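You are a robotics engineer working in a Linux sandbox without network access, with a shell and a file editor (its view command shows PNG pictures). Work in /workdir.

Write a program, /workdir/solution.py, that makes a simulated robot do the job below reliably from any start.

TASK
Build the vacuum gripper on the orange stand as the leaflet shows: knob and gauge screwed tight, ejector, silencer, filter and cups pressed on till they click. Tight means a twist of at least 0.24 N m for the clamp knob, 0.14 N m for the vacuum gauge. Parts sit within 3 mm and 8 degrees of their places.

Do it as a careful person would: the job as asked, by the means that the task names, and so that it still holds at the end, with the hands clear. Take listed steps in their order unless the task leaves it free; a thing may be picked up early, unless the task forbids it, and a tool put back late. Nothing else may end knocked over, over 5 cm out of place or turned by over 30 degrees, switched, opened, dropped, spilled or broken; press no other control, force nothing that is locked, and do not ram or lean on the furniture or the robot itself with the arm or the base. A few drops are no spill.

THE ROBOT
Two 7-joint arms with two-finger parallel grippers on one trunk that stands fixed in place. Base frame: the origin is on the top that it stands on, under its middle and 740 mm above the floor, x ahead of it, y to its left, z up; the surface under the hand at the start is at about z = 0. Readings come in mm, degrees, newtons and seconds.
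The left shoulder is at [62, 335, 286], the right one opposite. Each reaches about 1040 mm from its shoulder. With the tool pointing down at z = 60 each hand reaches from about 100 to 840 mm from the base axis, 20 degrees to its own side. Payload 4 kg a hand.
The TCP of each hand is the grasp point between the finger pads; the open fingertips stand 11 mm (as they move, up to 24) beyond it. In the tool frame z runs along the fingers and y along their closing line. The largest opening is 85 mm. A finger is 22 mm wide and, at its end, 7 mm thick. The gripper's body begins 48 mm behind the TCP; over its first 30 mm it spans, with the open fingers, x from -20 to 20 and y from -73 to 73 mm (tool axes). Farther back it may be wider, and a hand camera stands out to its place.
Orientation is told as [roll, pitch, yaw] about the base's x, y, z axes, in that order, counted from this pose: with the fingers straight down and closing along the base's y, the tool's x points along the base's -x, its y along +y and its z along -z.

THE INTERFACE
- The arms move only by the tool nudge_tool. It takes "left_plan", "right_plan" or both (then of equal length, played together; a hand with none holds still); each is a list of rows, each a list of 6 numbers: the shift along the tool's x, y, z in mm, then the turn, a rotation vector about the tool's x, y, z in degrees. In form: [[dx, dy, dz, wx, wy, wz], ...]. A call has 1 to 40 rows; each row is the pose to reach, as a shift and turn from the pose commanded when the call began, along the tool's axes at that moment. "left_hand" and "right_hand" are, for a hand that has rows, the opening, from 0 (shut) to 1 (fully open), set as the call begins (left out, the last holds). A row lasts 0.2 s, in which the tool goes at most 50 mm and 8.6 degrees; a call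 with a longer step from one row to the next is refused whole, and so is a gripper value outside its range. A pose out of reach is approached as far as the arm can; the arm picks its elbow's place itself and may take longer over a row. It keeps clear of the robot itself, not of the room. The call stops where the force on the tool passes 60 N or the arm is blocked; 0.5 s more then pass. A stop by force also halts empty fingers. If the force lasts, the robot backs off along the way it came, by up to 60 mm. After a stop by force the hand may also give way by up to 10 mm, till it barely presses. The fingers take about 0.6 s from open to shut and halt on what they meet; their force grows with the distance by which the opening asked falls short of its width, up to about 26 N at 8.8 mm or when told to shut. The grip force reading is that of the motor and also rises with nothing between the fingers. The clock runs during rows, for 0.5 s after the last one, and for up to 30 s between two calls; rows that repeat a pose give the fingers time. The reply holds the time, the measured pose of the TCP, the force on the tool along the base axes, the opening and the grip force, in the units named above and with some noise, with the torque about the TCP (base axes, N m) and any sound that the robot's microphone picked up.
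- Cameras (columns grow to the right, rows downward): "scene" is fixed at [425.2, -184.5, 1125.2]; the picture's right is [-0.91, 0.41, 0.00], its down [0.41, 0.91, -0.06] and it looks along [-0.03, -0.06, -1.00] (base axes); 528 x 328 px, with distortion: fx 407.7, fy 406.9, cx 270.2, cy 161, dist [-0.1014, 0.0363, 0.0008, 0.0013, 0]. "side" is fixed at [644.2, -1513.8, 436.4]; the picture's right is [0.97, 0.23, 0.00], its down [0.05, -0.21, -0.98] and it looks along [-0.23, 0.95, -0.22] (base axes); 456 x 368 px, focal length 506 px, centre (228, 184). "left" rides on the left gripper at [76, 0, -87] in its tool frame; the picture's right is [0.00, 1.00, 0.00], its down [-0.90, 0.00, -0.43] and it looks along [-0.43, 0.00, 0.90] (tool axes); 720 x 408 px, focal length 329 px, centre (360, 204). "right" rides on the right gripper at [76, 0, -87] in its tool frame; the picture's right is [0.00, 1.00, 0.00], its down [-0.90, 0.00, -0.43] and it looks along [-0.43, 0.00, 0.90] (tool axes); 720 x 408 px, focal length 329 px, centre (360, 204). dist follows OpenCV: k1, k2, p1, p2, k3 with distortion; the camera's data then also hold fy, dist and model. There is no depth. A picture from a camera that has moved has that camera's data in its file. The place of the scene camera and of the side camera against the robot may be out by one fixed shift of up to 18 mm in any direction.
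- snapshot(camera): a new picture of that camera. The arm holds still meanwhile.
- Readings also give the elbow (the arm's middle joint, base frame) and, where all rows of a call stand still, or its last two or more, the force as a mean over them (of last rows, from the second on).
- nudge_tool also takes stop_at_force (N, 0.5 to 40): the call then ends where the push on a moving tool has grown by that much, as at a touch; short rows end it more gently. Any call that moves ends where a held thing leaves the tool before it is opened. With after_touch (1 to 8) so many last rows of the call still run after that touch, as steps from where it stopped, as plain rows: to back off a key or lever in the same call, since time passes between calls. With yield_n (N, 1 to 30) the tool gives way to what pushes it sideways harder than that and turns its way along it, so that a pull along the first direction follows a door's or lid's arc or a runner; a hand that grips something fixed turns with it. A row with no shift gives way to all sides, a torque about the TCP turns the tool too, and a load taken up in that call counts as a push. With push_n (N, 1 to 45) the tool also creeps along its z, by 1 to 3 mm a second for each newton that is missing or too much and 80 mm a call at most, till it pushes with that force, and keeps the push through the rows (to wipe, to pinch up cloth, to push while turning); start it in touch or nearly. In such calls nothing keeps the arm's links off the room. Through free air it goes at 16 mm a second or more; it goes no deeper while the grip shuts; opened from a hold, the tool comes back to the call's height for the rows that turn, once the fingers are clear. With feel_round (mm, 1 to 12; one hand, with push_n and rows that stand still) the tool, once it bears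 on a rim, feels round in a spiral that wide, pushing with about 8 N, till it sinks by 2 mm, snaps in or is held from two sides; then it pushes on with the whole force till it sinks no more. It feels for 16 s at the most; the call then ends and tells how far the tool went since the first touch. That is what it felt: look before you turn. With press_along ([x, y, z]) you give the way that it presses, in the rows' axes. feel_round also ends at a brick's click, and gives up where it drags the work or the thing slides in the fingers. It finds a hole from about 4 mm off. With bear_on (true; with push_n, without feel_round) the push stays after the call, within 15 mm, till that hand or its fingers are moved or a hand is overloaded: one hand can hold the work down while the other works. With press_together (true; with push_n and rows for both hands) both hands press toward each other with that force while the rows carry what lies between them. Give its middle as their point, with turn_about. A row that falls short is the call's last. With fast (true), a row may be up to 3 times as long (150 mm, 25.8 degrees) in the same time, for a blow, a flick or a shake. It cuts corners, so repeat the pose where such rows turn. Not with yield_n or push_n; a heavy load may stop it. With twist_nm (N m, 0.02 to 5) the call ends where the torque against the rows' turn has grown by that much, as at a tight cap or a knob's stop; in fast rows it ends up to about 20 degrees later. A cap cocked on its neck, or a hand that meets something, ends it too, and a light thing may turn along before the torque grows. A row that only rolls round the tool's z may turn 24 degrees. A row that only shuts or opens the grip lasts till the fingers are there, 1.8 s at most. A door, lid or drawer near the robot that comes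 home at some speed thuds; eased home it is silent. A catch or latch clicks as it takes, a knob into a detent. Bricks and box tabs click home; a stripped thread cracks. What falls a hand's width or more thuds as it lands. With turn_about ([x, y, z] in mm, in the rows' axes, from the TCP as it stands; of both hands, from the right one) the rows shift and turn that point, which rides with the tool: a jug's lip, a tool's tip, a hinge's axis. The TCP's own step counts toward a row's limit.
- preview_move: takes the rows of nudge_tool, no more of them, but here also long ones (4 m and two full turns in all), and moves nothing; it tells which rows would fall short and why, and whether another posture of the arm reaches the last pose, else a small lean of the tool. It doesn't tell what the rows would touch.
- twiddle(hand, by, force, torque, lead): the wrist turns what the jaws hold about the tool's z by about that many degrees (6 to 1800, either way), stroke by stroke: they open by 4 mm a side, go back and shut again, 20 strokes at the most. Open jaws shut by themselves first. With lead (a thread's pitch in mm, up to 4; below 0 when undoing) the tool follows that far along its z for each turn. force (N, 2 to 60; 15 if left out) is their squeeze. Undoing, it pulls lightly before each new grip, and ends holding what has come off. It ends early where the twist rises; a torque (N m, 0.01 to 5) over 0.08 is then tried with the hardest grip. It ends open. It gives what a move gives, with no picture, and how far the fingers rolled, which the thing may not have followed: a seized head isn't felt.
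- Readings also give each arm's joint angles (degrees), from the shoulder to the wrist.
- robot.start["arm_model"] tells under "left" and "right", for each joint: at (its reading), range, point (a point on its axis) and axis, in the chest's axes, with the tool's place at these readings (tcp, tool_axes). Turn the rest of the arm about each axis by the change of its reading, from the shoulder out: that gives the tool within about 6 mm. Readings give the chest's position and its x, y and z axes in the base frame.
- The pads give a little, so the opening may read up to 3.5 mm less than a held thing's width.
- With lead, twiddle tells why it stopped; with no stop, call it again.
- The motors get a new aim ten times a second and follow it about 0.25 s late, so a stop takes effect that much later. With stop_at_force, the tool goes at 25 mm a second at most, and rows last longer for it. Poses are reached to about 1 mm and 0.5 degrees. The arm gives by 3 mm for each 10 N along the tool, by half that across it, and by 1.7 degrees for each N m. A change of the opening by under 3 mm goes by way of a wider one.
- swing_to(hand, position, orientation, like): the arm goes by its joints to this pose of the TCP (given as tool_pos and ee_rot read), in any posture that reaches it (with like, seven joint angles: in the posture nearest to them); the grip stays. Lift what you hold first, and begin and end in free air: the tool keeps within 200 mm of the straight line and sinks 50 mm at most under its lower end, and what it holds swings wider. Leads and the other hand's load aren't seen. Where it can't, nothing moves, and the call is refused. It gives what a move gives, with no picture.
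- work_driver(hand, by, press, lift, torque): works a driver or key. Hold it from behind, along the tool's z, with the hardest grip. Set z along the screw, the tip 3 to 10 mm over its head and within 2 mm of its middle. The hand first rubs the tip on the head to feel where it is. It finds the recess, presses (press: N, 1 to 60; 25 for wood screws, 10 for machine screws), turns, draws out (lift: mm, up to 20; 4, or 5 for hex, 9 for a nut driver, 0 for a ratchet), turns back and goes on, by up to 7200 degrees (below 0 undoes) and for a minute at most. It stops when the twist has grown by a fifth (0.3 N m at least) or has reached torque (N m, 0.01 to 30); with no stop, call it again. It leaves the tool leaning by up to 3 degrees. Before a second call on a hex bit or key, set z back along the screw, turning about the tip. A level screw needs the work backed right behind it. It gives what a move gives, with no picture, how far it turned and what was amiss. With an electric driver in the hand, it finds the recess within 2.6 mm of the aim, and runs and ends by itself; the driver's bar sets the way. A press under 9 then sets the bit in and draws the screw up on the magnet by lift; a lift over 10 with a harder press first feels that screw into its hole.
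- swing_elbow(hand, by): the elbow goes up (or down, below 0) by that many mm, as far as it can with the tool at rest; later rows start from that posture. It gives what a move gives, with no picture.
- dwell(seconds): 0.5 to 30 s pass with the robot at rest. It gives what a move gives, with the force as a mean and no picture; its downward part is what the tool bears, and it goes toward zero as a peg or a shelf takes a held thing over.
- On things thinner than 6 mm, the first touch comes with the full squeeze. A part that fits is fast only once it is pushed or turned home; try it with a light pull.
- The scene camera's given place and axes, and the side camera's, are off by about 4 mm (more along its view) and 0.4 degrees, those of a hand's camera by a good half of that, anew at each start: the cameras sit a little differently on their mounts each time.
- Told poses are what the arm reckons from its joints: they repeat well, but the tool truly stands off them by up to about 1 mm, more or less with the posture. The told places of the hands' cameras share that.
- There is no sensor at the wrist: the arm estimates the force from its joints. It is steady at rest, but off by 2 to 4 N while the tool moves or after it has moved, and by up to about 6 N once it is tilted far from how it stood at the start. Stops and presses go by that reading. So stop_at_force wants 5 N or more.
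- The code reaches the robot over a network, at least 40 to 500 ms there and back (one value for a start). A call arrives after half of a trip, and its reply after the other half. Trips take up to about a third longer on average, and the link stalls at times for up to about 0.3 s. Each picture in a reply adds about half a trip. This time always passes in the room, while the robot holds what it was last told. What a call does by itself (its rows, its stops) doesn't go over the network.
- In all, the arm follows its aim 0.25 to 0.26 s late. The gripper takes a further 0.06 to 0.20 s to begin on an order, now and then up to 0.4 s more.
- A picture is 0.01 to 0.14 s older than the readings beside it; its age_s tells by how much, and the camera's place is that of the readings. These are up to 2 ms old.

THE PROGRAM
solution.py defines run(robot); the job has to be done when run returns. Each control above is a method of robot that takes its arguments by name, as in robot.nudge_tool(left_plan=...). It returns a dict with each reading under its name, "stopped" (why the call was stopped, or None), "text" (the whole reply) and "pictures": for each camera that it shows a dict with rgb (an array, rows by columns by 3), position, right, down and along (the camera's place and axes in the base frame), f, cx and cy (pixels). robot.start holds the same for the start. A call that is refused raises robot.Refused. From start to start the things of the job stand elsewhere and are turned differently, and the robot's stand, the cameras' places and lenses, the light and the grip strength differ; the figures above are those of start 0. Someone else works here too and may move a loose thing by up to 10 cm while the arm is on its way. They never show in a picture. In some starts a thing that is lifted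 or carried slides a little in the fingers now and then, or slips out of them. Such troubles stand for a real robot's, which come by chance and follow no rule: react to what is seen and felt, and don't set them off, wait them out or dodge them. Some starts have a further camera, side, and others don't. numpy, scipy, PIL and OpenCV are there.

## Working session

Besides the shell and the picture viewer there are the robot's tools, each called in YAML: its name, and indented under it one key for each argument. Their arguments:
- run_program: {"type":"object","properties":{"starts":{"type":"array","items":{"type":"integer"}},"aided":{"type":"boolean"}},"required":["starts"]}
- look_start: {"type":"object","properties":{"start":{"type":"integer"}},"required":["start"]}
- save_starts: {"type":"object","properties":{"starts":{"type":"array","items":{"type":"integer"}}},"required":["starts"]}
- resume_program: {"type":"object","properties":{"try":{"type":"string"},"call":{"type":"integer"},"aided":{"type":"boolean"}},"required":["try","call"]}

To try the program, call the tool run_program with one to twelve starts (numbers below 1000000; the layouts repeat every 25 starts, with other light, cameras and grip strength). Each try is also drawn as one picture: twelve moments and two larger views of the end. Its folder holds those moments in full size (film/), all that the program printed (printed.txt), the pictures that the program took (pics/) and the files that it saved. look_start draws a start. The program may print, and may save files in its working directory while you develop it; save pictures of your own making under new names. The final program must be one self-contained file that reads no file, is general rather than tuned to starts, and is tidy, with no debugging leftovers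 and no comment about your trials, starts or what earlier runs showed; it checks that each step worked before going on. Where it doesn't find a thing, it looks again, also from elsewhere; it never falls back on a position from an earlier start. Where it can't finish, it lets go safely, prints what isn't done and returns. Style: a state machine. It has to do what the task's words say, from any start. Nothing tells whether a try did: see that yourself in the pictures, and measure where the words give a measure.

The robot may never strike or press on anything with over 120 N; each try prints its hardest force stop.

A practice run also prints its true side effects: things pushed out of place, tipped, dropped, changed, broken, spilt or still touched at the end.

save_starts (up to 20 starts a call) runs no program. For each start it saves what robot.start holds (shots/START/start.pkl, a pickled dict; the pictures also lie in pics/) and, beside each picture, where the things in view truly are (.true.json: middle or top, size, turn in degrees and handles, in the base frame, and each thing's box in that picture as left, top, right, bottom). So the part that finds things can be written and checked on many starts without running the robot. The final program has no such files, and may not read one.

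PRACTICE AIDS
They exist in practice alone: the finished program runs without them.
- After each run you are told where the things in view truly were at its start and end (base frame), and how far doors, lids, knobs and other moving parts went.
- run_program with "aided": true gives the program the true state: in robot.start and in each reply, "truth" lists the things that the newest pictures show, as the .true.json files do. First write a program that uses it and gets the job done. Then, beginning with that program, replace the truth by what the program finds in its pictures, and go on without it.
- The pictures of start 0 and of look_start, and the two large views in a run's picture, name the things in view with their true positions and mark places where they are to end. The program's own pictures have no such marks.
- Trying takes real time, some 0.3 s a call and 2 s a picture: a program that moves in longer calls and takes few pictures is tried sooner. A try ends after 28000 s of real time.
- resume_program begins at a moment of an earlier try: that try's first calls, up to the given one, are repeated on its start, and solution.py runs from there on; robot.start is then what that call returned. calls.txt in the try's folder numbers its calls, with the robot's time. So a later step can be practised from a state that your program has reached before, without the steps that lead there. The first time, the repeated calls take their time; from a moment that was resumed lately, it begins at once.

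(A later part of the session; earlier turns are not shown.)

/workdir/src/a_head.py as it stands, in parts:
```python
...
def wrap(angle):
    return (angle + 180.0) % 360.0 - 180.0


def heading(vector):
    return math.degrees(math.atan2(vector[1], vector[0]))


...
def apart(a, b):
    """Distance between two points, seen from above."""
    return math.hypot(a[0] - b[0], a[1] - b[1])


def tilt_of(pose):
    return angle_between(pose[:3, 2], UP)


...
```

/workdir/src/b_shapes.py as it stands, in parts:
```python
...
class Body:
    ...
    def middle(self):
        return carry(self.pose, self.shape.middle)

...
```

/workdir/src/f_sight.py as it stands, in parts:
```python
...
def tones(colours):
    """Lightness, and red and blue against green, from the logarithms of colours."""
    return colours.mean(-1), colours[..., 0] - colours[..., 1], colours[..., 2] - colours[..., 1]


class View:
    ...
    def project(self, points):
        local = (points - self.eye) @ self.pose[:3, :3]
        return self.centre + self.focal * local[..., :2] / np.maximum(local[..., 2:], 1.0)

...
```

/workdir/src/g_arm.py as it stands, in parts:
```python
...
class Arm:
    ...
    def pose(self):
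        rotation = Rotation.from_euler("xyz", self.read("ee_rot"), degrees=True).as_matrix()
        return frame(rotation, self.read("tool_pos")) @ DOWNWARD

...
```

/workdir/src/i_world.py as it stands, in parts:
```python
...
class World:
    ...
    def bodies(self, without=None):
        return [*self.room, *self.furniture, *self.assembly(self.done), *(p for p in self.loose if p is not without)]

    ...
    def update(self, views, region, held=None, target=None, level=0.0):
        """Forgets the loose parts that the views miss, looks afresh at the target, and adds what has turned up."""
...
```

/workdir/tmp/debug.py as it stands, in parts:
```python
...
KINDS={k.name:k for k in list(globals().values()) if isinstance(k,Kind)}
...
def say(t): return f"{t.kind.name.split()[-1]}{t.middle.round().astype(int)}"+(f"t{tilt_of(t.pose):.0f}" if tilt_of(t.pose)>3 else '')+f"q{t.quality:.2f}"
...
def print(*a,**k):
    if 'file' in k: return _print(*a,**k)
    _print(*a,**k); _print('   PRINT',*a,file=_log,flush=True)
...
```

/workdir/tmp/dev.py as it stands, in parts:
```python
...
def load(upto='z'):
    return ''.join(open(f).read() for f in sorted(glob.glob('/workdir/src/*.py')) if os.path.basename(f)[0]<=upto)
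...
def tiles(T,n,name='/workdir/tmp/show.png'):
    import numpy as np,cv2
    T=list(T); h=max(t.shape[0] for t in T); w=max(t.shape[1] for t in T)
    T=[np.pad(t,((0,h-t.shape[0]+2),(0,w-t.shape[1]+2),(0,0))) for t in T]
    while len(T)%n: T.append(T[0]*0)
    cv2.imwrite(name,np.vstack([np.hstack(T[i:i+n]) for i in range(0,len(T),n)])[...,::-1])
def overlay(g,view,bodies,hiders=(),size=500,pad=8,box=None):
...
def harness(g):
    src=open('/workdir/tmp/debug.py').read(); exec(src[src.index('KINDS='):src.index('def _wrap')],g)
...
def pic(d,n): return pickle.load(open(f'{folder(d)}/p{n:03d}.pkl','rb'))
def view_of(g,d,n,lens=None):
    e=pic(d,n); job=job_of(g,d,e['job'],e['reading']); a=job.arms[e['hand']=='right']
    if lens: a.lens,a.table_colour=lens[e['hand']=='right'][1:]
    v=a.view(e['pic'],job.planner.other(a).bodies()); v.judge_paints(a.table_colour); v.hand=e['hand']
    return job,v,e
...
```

View /workdir/tmp/show.png

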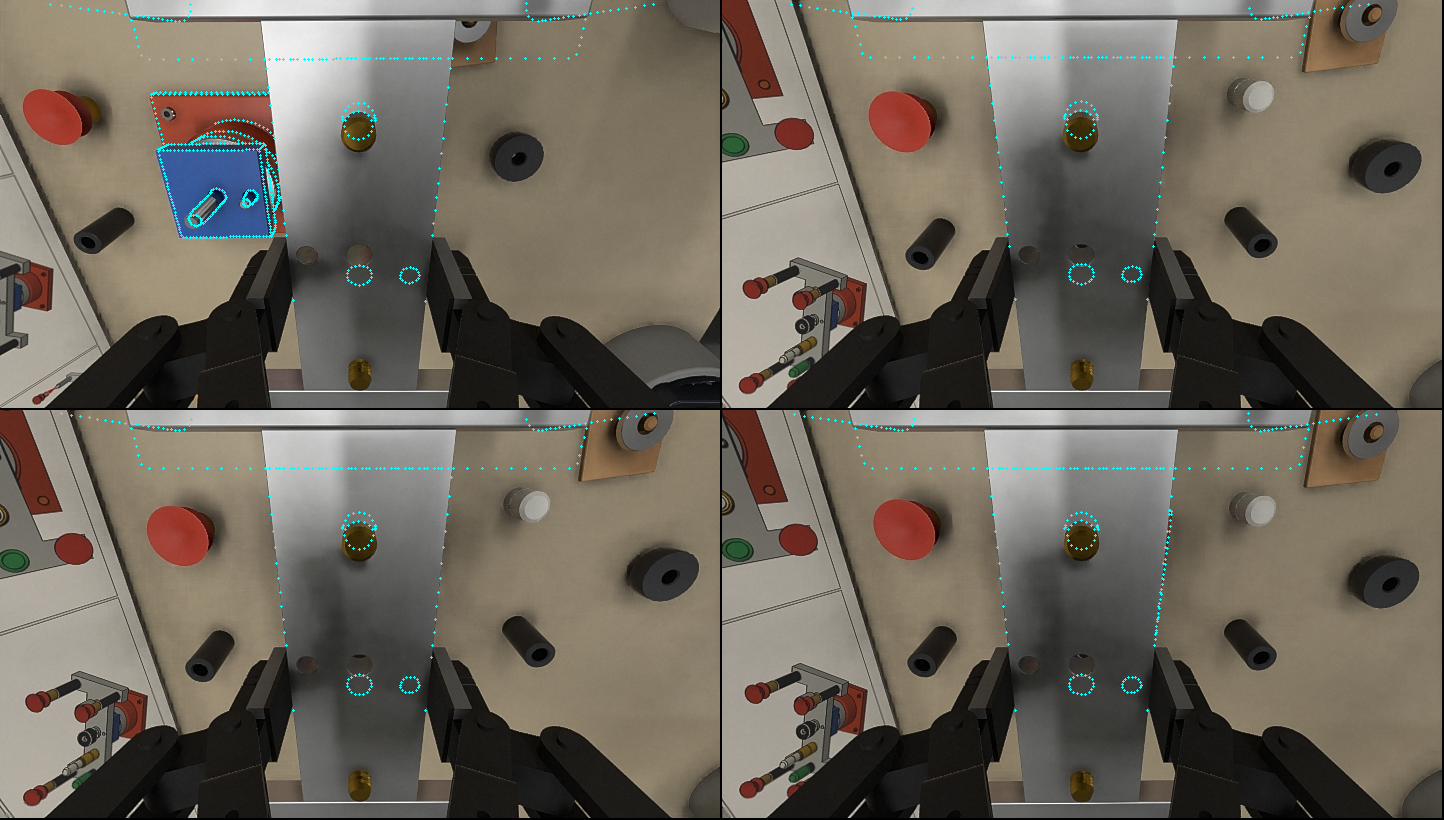

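```bash
cd /workdir && L=runs/015_start207/log.txt; n=$(grep -n "no clear way" $L | head -1 | cut -d: -f1); sed -n "$((n-16)),$((n+8))p" $L | cut -c1-190 | sed 's/  */ /g'; echo; L=runs/015_start200/log.txt; n=$(grep -n "fell short" $L | head -1 | cut -d: -f1); sed -n "$n,\$p" $L | grep "plan" | head -8; echo;  L=runs/015_start209/log.txt; n=$(grep -n "shut to 0" $L | head -1 | cut -d: -f1); sed -n "$((n-18)),$((n+14))p" $L | cut -c1-150 | sed 's/  */ /g'
```

```text
 221 t=745/1.0 nudge r {'right_hand': 0.66} p=[ 351.9 -258.2 142.1] r=[ 0.4 0.3 156. ] F=[-0.7 0.1 0.1] w=56.3 
 222 picture 42 right verify
 PRINT vacuum gauge: -0.6 mm over its seat, 76% of its edges seen
== choose (step 5, call 222, real 751)
 plan left ejector[ 273 -295 17]q0.88 slant 0 open 36 -> step cpu 0.2
== approach (step 5, call 222, real 751)
 223 t=747/1.0 nudge r p=[ 352.3 -257.8 152.3] r=[ 0.4 0.3 156. ] F=[ 0.1 -0.6 -0.7] w=56.3 
 224 t=752/4.0 swing r p=[ 148.7 -574.3 480.4] r=[ 0. 0. 110.] F=[ 0. -0.3 0.1] w=56.3 [-63. -6. 6. 80. 1. 106. -1.] 
 225 t=759/5.2 swing l p=[ 273.5 -295. 129.1] r=[ -0.1 -0.2 -164.8] F=[ 1. -1.5 0.9] w=56.3 [ 71. 58. -0. 46. 0. 77. -86.] 
 226 t=760/1.3 swing l p=[ 273.6 -295.3 122.2] r=[ 0. -0.2 -164.8] F=[ 0. -2.1 0.7] w=56.3 [ 71. 58. -0. 46. 0. 76. -86.] 
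 227 t=761/0.8 nudge l p=[ 273.3 -294.7 91.7] r=[ -0.1 -0.2 -164.8] F=[ 0.4 -0.9 -0.9] w=56.3 
 228 picture 43 left approach
== choose (step 5, call 228, real 765)
 plan left ejector[ 273 -302 11]t90q0.36 slant 130 open 30 -> [ 221.1 -325.6 10.9] cpu 0.2
== approach (step 5, call 228, real 765)
 229 t=763/1.2 nudge l p=[ 273.3 -294.1 102.1] r=[ 0. -0.2 -164.8] F=[ 0.4 -1. -0.7] w=56.3 
 TROUBLE there is no clear way for the left arm
 PRINT approach: there is no clear way for the left arm
== recover (step 5, call 229, real 767)
 230 t=764/0.8 nudge l p=[ 273.2 -294.4 112.5] r=[ 0. -0.2 -164.8] F=[ 0.5 -1.4 -1.8] w=56.3 
== choose (step 5, call 230, real 768)
 plan left ejector[ 273 -302 11]t90q0.36 slant 130 open 30 -> [ 221.1 -325.6 10.9] cpu 0.3
== approach (step 5, call 230, real 768)
 TROUBLE there is no clear way for the left arm
 PRINT approach: there is no clear way for the left arm

   plan left sleeve[ 450 -100   18]q0.92 slant 0 open 32 -> [430.  -80.    0.1] cpu 2.8
   plan left filter[ 490 -120   16]q0.92 slant 0 open 35 -> [ 490. -120.    0.] cpu 2.8
   plan left sleeve[451 -99  18]q0.82 slant 0 open 32 -> [430.  -80.    0.1] cpu 2.8
   plan left filter[ 491 -119   16]q0.91 slant 0 open 35 -> [ 490. -120.    0.] cpu 2.9
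   plan left sleeve[451 -99  18]q0.84 slant 0 open 32 -> [430.  -80.    0.1] cpu 3.0
   plan left filter[ 491 -119   16]q0.89 slant 0 open 35 -> [ 490. -120.    0.] cpu 2.8
   plan left sleeve[451 -99  18]q0.81 slant 0 open 32 -> [430.  -80.    0.1] cpu 2.8
   plan left filter[ 491 -118   16]q0.87 slant 0 open 35 -> [ 490. -120.    0.] cpu 2.9

 74 t=200/1.5 nudge l {'stop_at_force': 6} p=[ 470.7 -425.8 32.5] r=[ 0.1 48.5 87.9] F=[-0.5 -2.2 -0.9] w=21.2 stopped in row 4 (left hand): the f
 75 t=202/1.8 nudge l {'left_hand': 0.39} p=[ 469.9 -425.2 31.7] r=[ 0. 48.5 87.9] F=[-2.4 -2.4 0.9] w=33.6 
 76 t=203/1.1 nudge l p=[ 470.2 -425.2 56.5] r=[ 0. 48.5 87.8] F=[-1.8 -2.6 0.2] w=33.6 
 77 t=204/0.8 nudge l {'left_hand': 0.66} p=[ 470.9 -425.5 84.9] r=[-0.1 48.6 87.8] F=[-1.6 -2.5 -0.9] w=56.4 
 78 picture 20 left set_down
== choose (step 0, call 78, real 202)
 plan left silencer[ 283 -303 12]q0.72 slant 0 open 30 -> [ 250. -220. 0.1] cpu 0.8
== approach (step 0, call 78, real 203)
 79 t=209/3.2 swing l p=[ 283. -303. 121.4] r=[-0.1 0.2 0.2] F=[-0.1 0.2 0.1] w=56.4 [ 70. 60. -2. 42. 2. 78. 109.] 
 80 t=210/1.2 nudge l p=[ 282.9 -303.3 90.8] r=[0. 0.2 0.2] F=[-1.3 -0.8 0.5] w=56.4 
 81 picture 21 left approach
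== choose (step 0, call 81, real 209)
 plan left silencer[ 282 -302 12]q0.84 slant 0 open 30 -> [ 250. -220. 0.1] cpu 0.5
== grasp (step 0, call 81, real 210)
 82 t=212/1.7 nudge l {'left_hand': 0.35} p=[ 281.9 -302.6 79.5] r=[-0.1 0.2 0.2] F=[-1.4 -1. 0.3] w=30.4 
 83 t=215/1.7 nudge l {'stop_at_force': 8.0} p=[ 282.1 -302. 29.1] r=[-0.1 0.2 0.2] F=[-0.9 0.8 0.7] w=30.4 
 84 t=216/1.0 nudge l {'left_hand': 0.0} p=[ 282. -302. 29.1] r=[-0.1 0.2 0.2] F=[-1. 0.5 -0.2] w=0.0 
 85 t=217/0.7 nudge l {'left_hand': 0.35} p=[ 282.1 -302. 29. ] r=[-0.1 0.2 0.2] F=[-1.1 0.8 -0.1] w=30.0 
 TROUBLE the fingers shut to 0 mm, which is not the silencer
 PRINT grasp: the fingers shut to 0 mm, which is not the silencer
== recover (step 0, call 85, real 215)
 86 t=218/1.0 nudge l p=[ 282.5 -302.1 79.7] r=[-0.1 0.2 0.2] F=[ 0.7 0. -0.8] w=30.0 
== choose (step 0, call 86, real 216)
 plan left silencer[ 282 -302 12]q0.84 slant 0 open 30 -> [ 250. -220. 0.1] cpu 0.5
== approach (step 0, call 86, real 216)
 87 t=220/1.2 nudge l {'left_hand': 0.66} p=[ 282.3 -302.2 79.5] r=[-0.1 0.2 0.2] F=[ 0. -0.9 -1. ] w=56.0 
 88 t=223/2.4 swing l p=[ 282.7 -302.7 121. ] r=[ 0. 0.2 45. ] F=[-1.5 1.3 -0.4] w=56.0 [70. 60. -1. 43. 1. 77. 64.] 
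 89 t=224/0.8 nudge l p=[ 281.7 -302. 90.8] r=[ 0. 0.2 44.9] F=[-0.9 1. -2.6] w=56.0 
 90 picture 22 left approach
== choose (step 0, call 90, real 222)
 plan left sleeve[404 -77 18]q0.72 slant 0 open 32 -> [ 450. -160. 0.1] cpu 1.4
== approach (step 0, call 90, real 223)
 91 t=227/1.8 swing l p=[ 282.1 -302.3 130.2] r=[ 0. 0.2 44.9] F=[-2.1 -0.2 -0.1] w=56.0 [70. 59. -1. 42. 1. 79. 64.] 
```

```bash
cd /workdir && cat > tmp/t_close.py <<'E'
from dev import *
from multiprocessing import Pool
exec(load('k')); g=globals(); harness(g); np.set_printoptions(suppress=True,precision=0); cv2.setNumThreads(1)
def one(a):
    d,n=a; job,v,e=view_of(g,d,n); w=job.world; p=job.plan
    if not p or job.holding or not e['truth']: return None
    target=p.part if e['state']=='approach' else w.loose[-1]
    if target not in w.loose or np.linalg.norm(v.tool[:3,3]-target.middle)>130: return None
    T=[t for t in e['truth'] if t['name'] in KINDS]; t0=time.process_time(); before=list(w.loose)
    w.update([v],(target.middle[:2],110),target=target); dt=time.process_time()-t0
    def err(x):
        t=min((t for t in T if t['name']==x.kind.name),key=lambda t:apart(t['centre'],x.middle),default=None)
        if t is None: return 99,0,0,None
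        return np.linalg.norm(t['centre']-x.middle),tilt_of(x.pose)-t['tilt'],wrap(heading(x.pose[:,0])-t['yaw']) if x.kind.sides else 0,t
    out=[]; e0=err(target); new=[x for x in w.loose if x not in before]; got=[x for x in new if apart(x.middle,target.middle)<15]
    for x in new:
        r=err(x)
        if r[0]>3 or abs(r[1])>8 or abs(r[2])>2: out.append(f"BAD {say(x)} e{r[0]:.1f} dt{r[1]:.0f} dy{r[2]:.0f}")
    if not got and e0[0]<10: out.append('LOST TARGET')
    out+=[f'DROPPED {say(x)}' for x in before if x is not target and x not in w.loose and err(x)[0]<5]
    return (f"{os.path.basename(d)} p{n} {say(target)} e0 {e0[0]:.1f} "+'; '.join(out)) if out else None,(got and (target.kind.name,err(got[0])[0],got[0].quality)),dt
A=[(d,n) for run in sys.argv[1:] for d in sorted(glob.glob(f'/workdir/runs/{run}*')) for n in [int(f[-7:-4]) for f in sorted(glob.glob(d+'/p[0-9]*.pkl'))] if pic(d,n)['state'] in('approach','set_down')]
with Pool(2) as P: R=[r for r in P.map(one,A) if r]
for r in R:
    if r[0]: print(r[0])
print(len(R),'looks, cpu',np.mean([r[2] for r in R]).round(2))
for k in KINDS:
    x=np.array([r[1][1:] for r in R if r[1] and r[1][0]==k])
    if len(x): print(f"{k}: n{len(x)} e{np.median(x[:,0]):.1f} q{x[:,1].min():.2f}/{np.median(x[:,1]):.2f}",end='; ')
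E
OMP_NUM_THREADS=1 python3 tmp/t_close.py 015 | cut -c1-260
```

```text
015_start200 p16 sleeve[ 352 -195   26]q0.52 e0 1.0 BAD sleeve[ 346 -200   28]t27q0.74 e7.1 dt27 dy0
015_start200 p17 sleeve[ 346 -200   28]t27q0.74 e0 7.1 BAD sleeve[ 343 -200   21]t19q0.83 e10.5 dt19 dy0
015_start200 p23 cup[ 519 -160   14]t10q0.79 e0 1.3 BAD silencer[ 596 -168   12]q0.54 e377.3 dt0 dy0
015_start200 p69 sleeve[451 -99  18]q0.84 e0 1.5 BAD silencer[ 552 -119   12]q0.58 e215.4 dt0 dy0
015_start205 p15 sleeve[ 313 -120   26]q0.56 e0 0.2 BAD sleeve[ 306 -126   28]t26q0.63 e9.0 dt26 dy0
015_start205 p16 sleeve[ 306 -126   28]t26q0.63 e0 9.0 BAD sleeve[ 311 -121   28]t18q0.78 e2.7 dt18 dy0
015_start205 p22 cup[322 -35  12]t75q0.76 e0 0.4 BAD cup[314 -32  13]t75q0.63 e8.1 dt-0 dy0
015_start205 p24 cup[322 -35  12]t75q0.72 e0 0.4 BAD cup[315 -33  13]t75q0.65 e7.7 dt-0 dy0
015_start205 p25 cup[315 -33  13]t75q0.65 e0 7.7 BAD cup[314 -34  13]t75q0.61 e8.4 dt-0 dy0
015_start205 p57 cup[ 487 -224   14]q0.78 e0 0.6 BAD cup[ 487 -222   13]t12q0.87 e2.5 dt12 dy0; BAD silencer[ 555 -176   12]q0.52 e252.0 dt0 dy0
015_start205 p99 silencer[374 -49  76]q0.65 e0 34.2 BAD silencer[274 -81   8]t90q0.64 e125.6 dt90 dy0
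015_start205 p102 silencer[339 -59  76]q0.43 e0 29.9 BAD silencer[275 -78   8]t90q0.51 e124.4 dt90 dy0
015_start205 p103 silencer[332 -59  76]q0.62 e0 34.1 BAD silencer[431 -36   8]t90q0.58 e123.9 dt90 dy0
015_start205 p105 silencer[363 -50  76]q0.32 e0 28.7 BAD silencer[407 -46   8]t90q0.69 e108.9 dt90 dy0
015_start205 p106 silencer[368 -52  76]q0.62 e0 30.2 BAD silencer[275 -58   8]t90q0.64 e121.9 dt90 dy0
015_start205 p107 silencer[332 -56  76]q0.84 e0 33.4 BAD silencer[311 -53  20]q0.60 e92.0 dt0 dy0
015_start205 p109 silencer[330 -54  76]q0.72 e0 34.8 BAD silencer[433 -60   8]t90q0.60 e123.6 dt90 dy0
015_start205 p110 silencer[375 -56  76]q0.82 e0 34.0 BAD silencer[273 -52   8]t90q0.62 e123.7 dt90 dy0
015_start205 p111 silencer[331 -55  76]q0.85 e0 34.2 BAD silencer[433 -60   8]t90q0.62 e123.4 dt90 dy0
015_start205 p112 silencer[374 -56  76]q0.86 e0 33.6 BAD silencer[274 -51   8]t90q0.63 e123.1 dt90 dy0
015_start205 p113 silencer[331 -55  76]q0.87 e0 34.2 BAD silencer[434 -58   8]t90q0.55 e124.0 dt90 dy0
015_start205 p114 silencer[375 -55  76]q0.81 e0 33.8 BAD silencer[272 -55   8]t90q0.63 e124.2 dt90 dy0
015_start205 p115 silencer[331 -55  76]q0.85 e0 34.0 BAD silencer[433 -55   8]t90q0.56 e123.3 dt90 dy0
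015_start205 p116 silencer[373 -56  76]q0.82 e0 33.0 BAD silencer[272 -55   8]t90q0.61 e124.2 dt90 dy0
015_start205 p117 silencer[331 -55  76]q0.84 e0 34.0 BAD silencer[434 -58   8]t90q0.52 e123.9 dt90 dy0
015_start205 p118 silencer[374 -56  76]q0.81 e0 33.7 BAD silencer[272 -55   8]t90q0.68 e123.9 dt90 dy0
015_start205 p119 silencer[332 -55  76]q0.85 e0 33.6 BAD silencer[433 -58   8]t90q0.55 e123.5 dt90 dy0
015_start205 p120 silencer[374 -56  76]q0.80 e0 33.4 BAD silencer[273 -56   8]t90q0.64 e123.3 dt90 dy0
015_start205 p121 silencer[331 -55  76]q0.85 e0 33.8 BAD silencer[433 -55   8]t90q0.58 e123.2 dt90 dy0
015_start205 p122 silencer[374 -56  76]q0.80 e0 33.3 BAD silencer[274 -51   8]t90q0.62 e122.7 dt90 dy0
015_start205 p123 silencer[331 -55  76]q0.85 e0 33.7 BAD silencer[433 -54   8]t90q0.61 e123.2 dt90 dy0
015_start205 p124 silencer[373 -56  76]q0.83 e0 32.9 BAD silencer[274 -56   8]t90q0.65 e122.5 dt90 dy0
015_start205 p125 silencer[331 -55  76]q0.87 e0 33.7 BAD silencer[433 -59   8]t90q0.60 e123.4 dt90 dy0
015_start205 p126 silencer[374 -56  76]q0.81 e0 33.0 BAD silencer[272 -54   8]t90q0.66 e124.2 dt90 dy0
015_start205 p127 silencer[332 -55  76]q0.86 e0 33.2 BAD silencer[433 -56   8]t90q0.62 e123.5 dt90 dy0
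015_start205 p128 silencer[373 -56  76]q0.80 e0 32.5 BAD silencer[274 -56   8]t90q0.65 e123.1 dt90 dy0
015_start205 p129 silencer[332 -55  76]q0.86 e0 33.3 BAD silencer[432 -58   8]t90q0.57 e122.9 dt90 dy0
015_start205 p130 silencer[373 -56  76]q0.81 e0 32.8 BAD silencer[273 -53   8]t90q0.62 e123.6 dt90 dy0
015_start205 p131 silencer[331 -55  76]q0.83 e0 33.6 BAD silencer[433 -55   8]t90q0.53 e123.3 dt90 dy0
015_start205 p132 silencer[373 -56  76]q0.79 e0 32.7 BAD silencer[275 -51   8]t90q0.61 e122.2 dt90 dy0
015_start205 p133 silencer[332 -55  76]q0.89 e0 33.2 BAD silencer[432 -55   8]t90q0.61 e123.0 dt90 dy0
015_start205 p134 silencer[373 -56  76]q0.80 e0 32.6 BAD silencer[276 -51   8]t90q0.57 e121.4 dt90 dy0
015_start205 p135 silencer[332 -55  76]q0.81 e0 33.3 BAD silencer[432 -55   8]t90q0.60 e122.9 dt90 dy0
015_start205 p136 silencer[373 -56  77]q0.77 e0 32.4 BAD silencer[271 -55   8]t90q0.61 e124.4 dt90 dy0
015_start205 p137 silencer[331 -55  77]q0.88 e0 33.5 BAD silencer[433 -55   8]t90q0.59 e123.5 dt90 dy0
015_start205 p138 silencer[374 -56  77]q0.82 e0 32.8 BAD silencer[272 -55   8]t90q0.63 e124.1 dt90 dy0
015_start205 p139 silencer[332 -55  77]q0.87 e0 32.9 BAD silencer[432 -57   8]t90q0.59 e122.5 dt90 dy0
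015_start205 p140 silencer[373 -56  77]q0.78 e0 32.3 BAD silencer[274 -52   8]t90q0.59 e123.1 dt90 dy0
015_start205 p141 silencer[332 -55  77]q0.87 e0 33.1 BAD silencer[433 -56   8]t90q0.60 e123.1 dt90 dy0
015_start205 p142 silencer[373 -56  77]q0.81 e0 32.1 BAD silencer[274 -54   8]t90q0.66 e122.7 dt90 dy0
015_start205 p143 silencer[332 -55  77]q0.82 e0 32.8 BAD silencer[432 -54   8]t90q0.60 e122.6 dt90 dy0
015_start205 p144 silencer[373 -56  77]q0.83 e0 32.4 BAD silencer[273 -55   8]t90q0.62 e123.7 dt90 dy0
015_start205 p145 silencer[332 -55  77]q0.82 e0 32.9 BAD silencer[433 -56   8]t90q0.53 e123.2 dt90 dy0
015_start205 p146 silencer[373 -56  77]q0.83 e0 32.0 BAD silencer[273 -53   8]t90q0.57 e123.2 dt90 dy0
015_start205 p147 silencer[332 -55  77]q0.88 e0 32.7 BAD silencer[432 -57   8]t90q0.60 e122.9 dt90 dy0
015_start205 p148 silencer[372 -56  77]q0.80 e0 31.8 BAD silencer[274 -53   8]t90q0.62 e122.8 dt90 dy0
015_start205 p149 silencer[332 -55  77]q0.87 e0 32.7 BAD silencer[432 -54   8]t90q0.58 e122.9 dt90 dy0
015_start205 p150 silencer[373 -56  77]q0.80 e0 32.3 BAD silencer[273 -55   8]t90q0.68 e123.1 dt90 dy0
015_start205 p151 silencer[332 -55  77]q0.80 e0 32.4 BAD silencer[432 -57   8]t90q0.55 e122.8 dt90 dy0
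015_start205 p152 silencer[373 -56  77]q0.78 e0 32.4 BAD silencer[272 -55   8]t90q0.64 e124.3 dt90 dy0
015_start205 p153 silencer[332 -55  77]q0.84 e0 32.7 BAD silencer[432 -56   8]t90q0.61 e122.8 dt90 dy0
015_start207 p23 sleeve[ 450 -160   18]q1.00 e0 0.1 BAD silencer[ 501 -131   12]q0.54 e133.1 dt0 dy0
015_start207 p40 gauge[ 530 -483   14]q0.87 e0 1.0 BAD silencer[ 561 -379   12]q0.50 e149.7 dt0 dy0
015_start207 p43 ejector[ 273 -295   17]q0.88 e0 0.4 BAD ejector[ 273 -302   11]t90q0.36 e9.3 dt90 dy0
015_start209 p23 sleeve[404 -77  18]q0.72 e0 1.2 BAD silencer[ 500 -105   12]q0.53 e281.9 dt0 dy0
015_start209 p29 frame[237 186  29]q0.89 e0 0.3 BAD frame[245 184  29]q0.83 e8.1 dt0 dy180
015_start209 p36 frame[190 120  29]q1.00 e0 9.4 BAD frame[186 117  29]q0.72 e4.6 dt0 dy8
015_start209 p54 ejector[ 470 -441   11]t90q0.88 e0 0.6 BAD ejector[ 471 -442   17]t18q0.80 e5.9 dt-72 dy0
015_start209 p55 ejector[ 471 -442   17]t18q0.80 e0 5.9 BAD silencer[ 555 -368    8]t90q0.53 e316.8 dt90 dy0
015_start209 p56 ejector[ 471 -441   11]t90q0.86 e0 0.4 BAD ejector[ 471 -442   17]q0.82 e6.0 dt-90 dy0
015_start209 p58 ejector[ 471 -441   11]t90q0.88 e0 0.4 BAD ejector[ 472 -441   17]q0.84 e5.9 dt-90 dy0
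015_start209 p60 ejector[ 471 -441   11]t90q0.87 e0 0.4 BAD ejector[ 471 -442   17]q0.83 e6.0 dt-90 dy0
015_start209 p61 ejector[ 471 -442   17]q0.83 e0 6.0 BAD ejector[ 471 -432   11]t90q0.80 e9.2 dt0 dy0
015_start209 p62 ejector[ 471 -432   11]t90q0.80 e0 9.2 BAD ejector[ 471 -432   17]q0.79 e10.4 dt-90 dy0
015_start209 p64 ejector[ 471 -441   11]t90q0.70 e0 0.3 BAD ejector[ 471 -442   17]q0.84 e6.0 dt-90 dy0
015_start209 p66 ejector[ 471 -441   11]t90q0.88 e0 0.2 BAD ejector[ 470 -444   18]t18q0.83 e8.1 dt-72 dy0
015_start209 p68 ejector[ 471 -441   11]t90q0.86 e0 0.2 BAD ejector[ 471 -442   17]q0.83 e5.9 dt-90 dy0
015_start209 p70 ejector[ 471 -441   11]t90q0.87 e0 0.3 BAD ejector[ 471 -441   17]q0.82 e5.9 dt-90 dy0
214 looks, cpu 0.63
adapter plate: n4 e0.6 q0.76/0.81; gripper frame: n5 e1.3 q0.72/0.83; washer: n4 e0.4 q0.52/0.74; clamp knob: n4 e0.5 q0.86/0.87; vacuum gauge: n7 e0.9 q0.76/0.87; ejector: n26 e1.0 q0.36/0.84; silencer: n8 e0.5 q0.77/0.82; air filter: n33 e0.5 q0.78/0.89; ste
```

```bash
cd /workdir && cat > tmp/t_dbg.py <<'E'
from dev import *
exec(load('k')); g=globals(); harness(g); np.set_printoptions(suppress=True,precision=2,linewidth=200)
T=[]
for d,n in (('015_start207',43),('015_start200',16),('015_start205',22),('015_start209',56),('015_start209',29),('015_start205',15)):
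    job,v,e=view_of(g,d,n); p=job.plan.part
    im=overlay(g,v,[p],job.world.bodies(p),size=330,pad=25); T.append(im)
    c,r=v.project(p.middle).round().astype(int); a=job.arms[v.hand=='right']
    print(d,n,v.rgb[r,c],np.array(tones(np.log(v.image[r,c]+6)-a.table_colour)),v.paints[:,r,c])
tiles(T,3)
E
python3 tmp/t_dbg.py
```

```text
015_start207 43 [102  84  72] [-0.57  0.13  0.02] [-0.19 -1.   -1.   -1.   -1.   -1.   -1.   -1.   -1.   -0.  ]
015_start200 16 [27 27 26] [-1.37 -0.09  0.14] [-1. -1. -1. -1. -1. -1. -1.  1. -1. -0.]
015_start205 22 [75 24 14] [-1.52  0.86 -0.18] [-1.   -1.    0.07  1.   -1.   -1.   -1.   -1.   -1.   -0.  ]
015_start209 56 [53 39  4] [-1.43  0.2  -1.29] [-1. -1. -1. -1. -1. -1.  1. -1. -1. -0.]
015_start209 29 [151 151 149] [ 0.19 -0.08  0.15] [-1. -1. -1. -1. -1. -1. -1. -1.  1.  0.]
015_start205 15 [72 68 63] [-0.88 -0.06  0.16] [-0.78 -1.   -1.   -1.   -1.   -1.   -1.    1.   -0.87 -0.  ]
```

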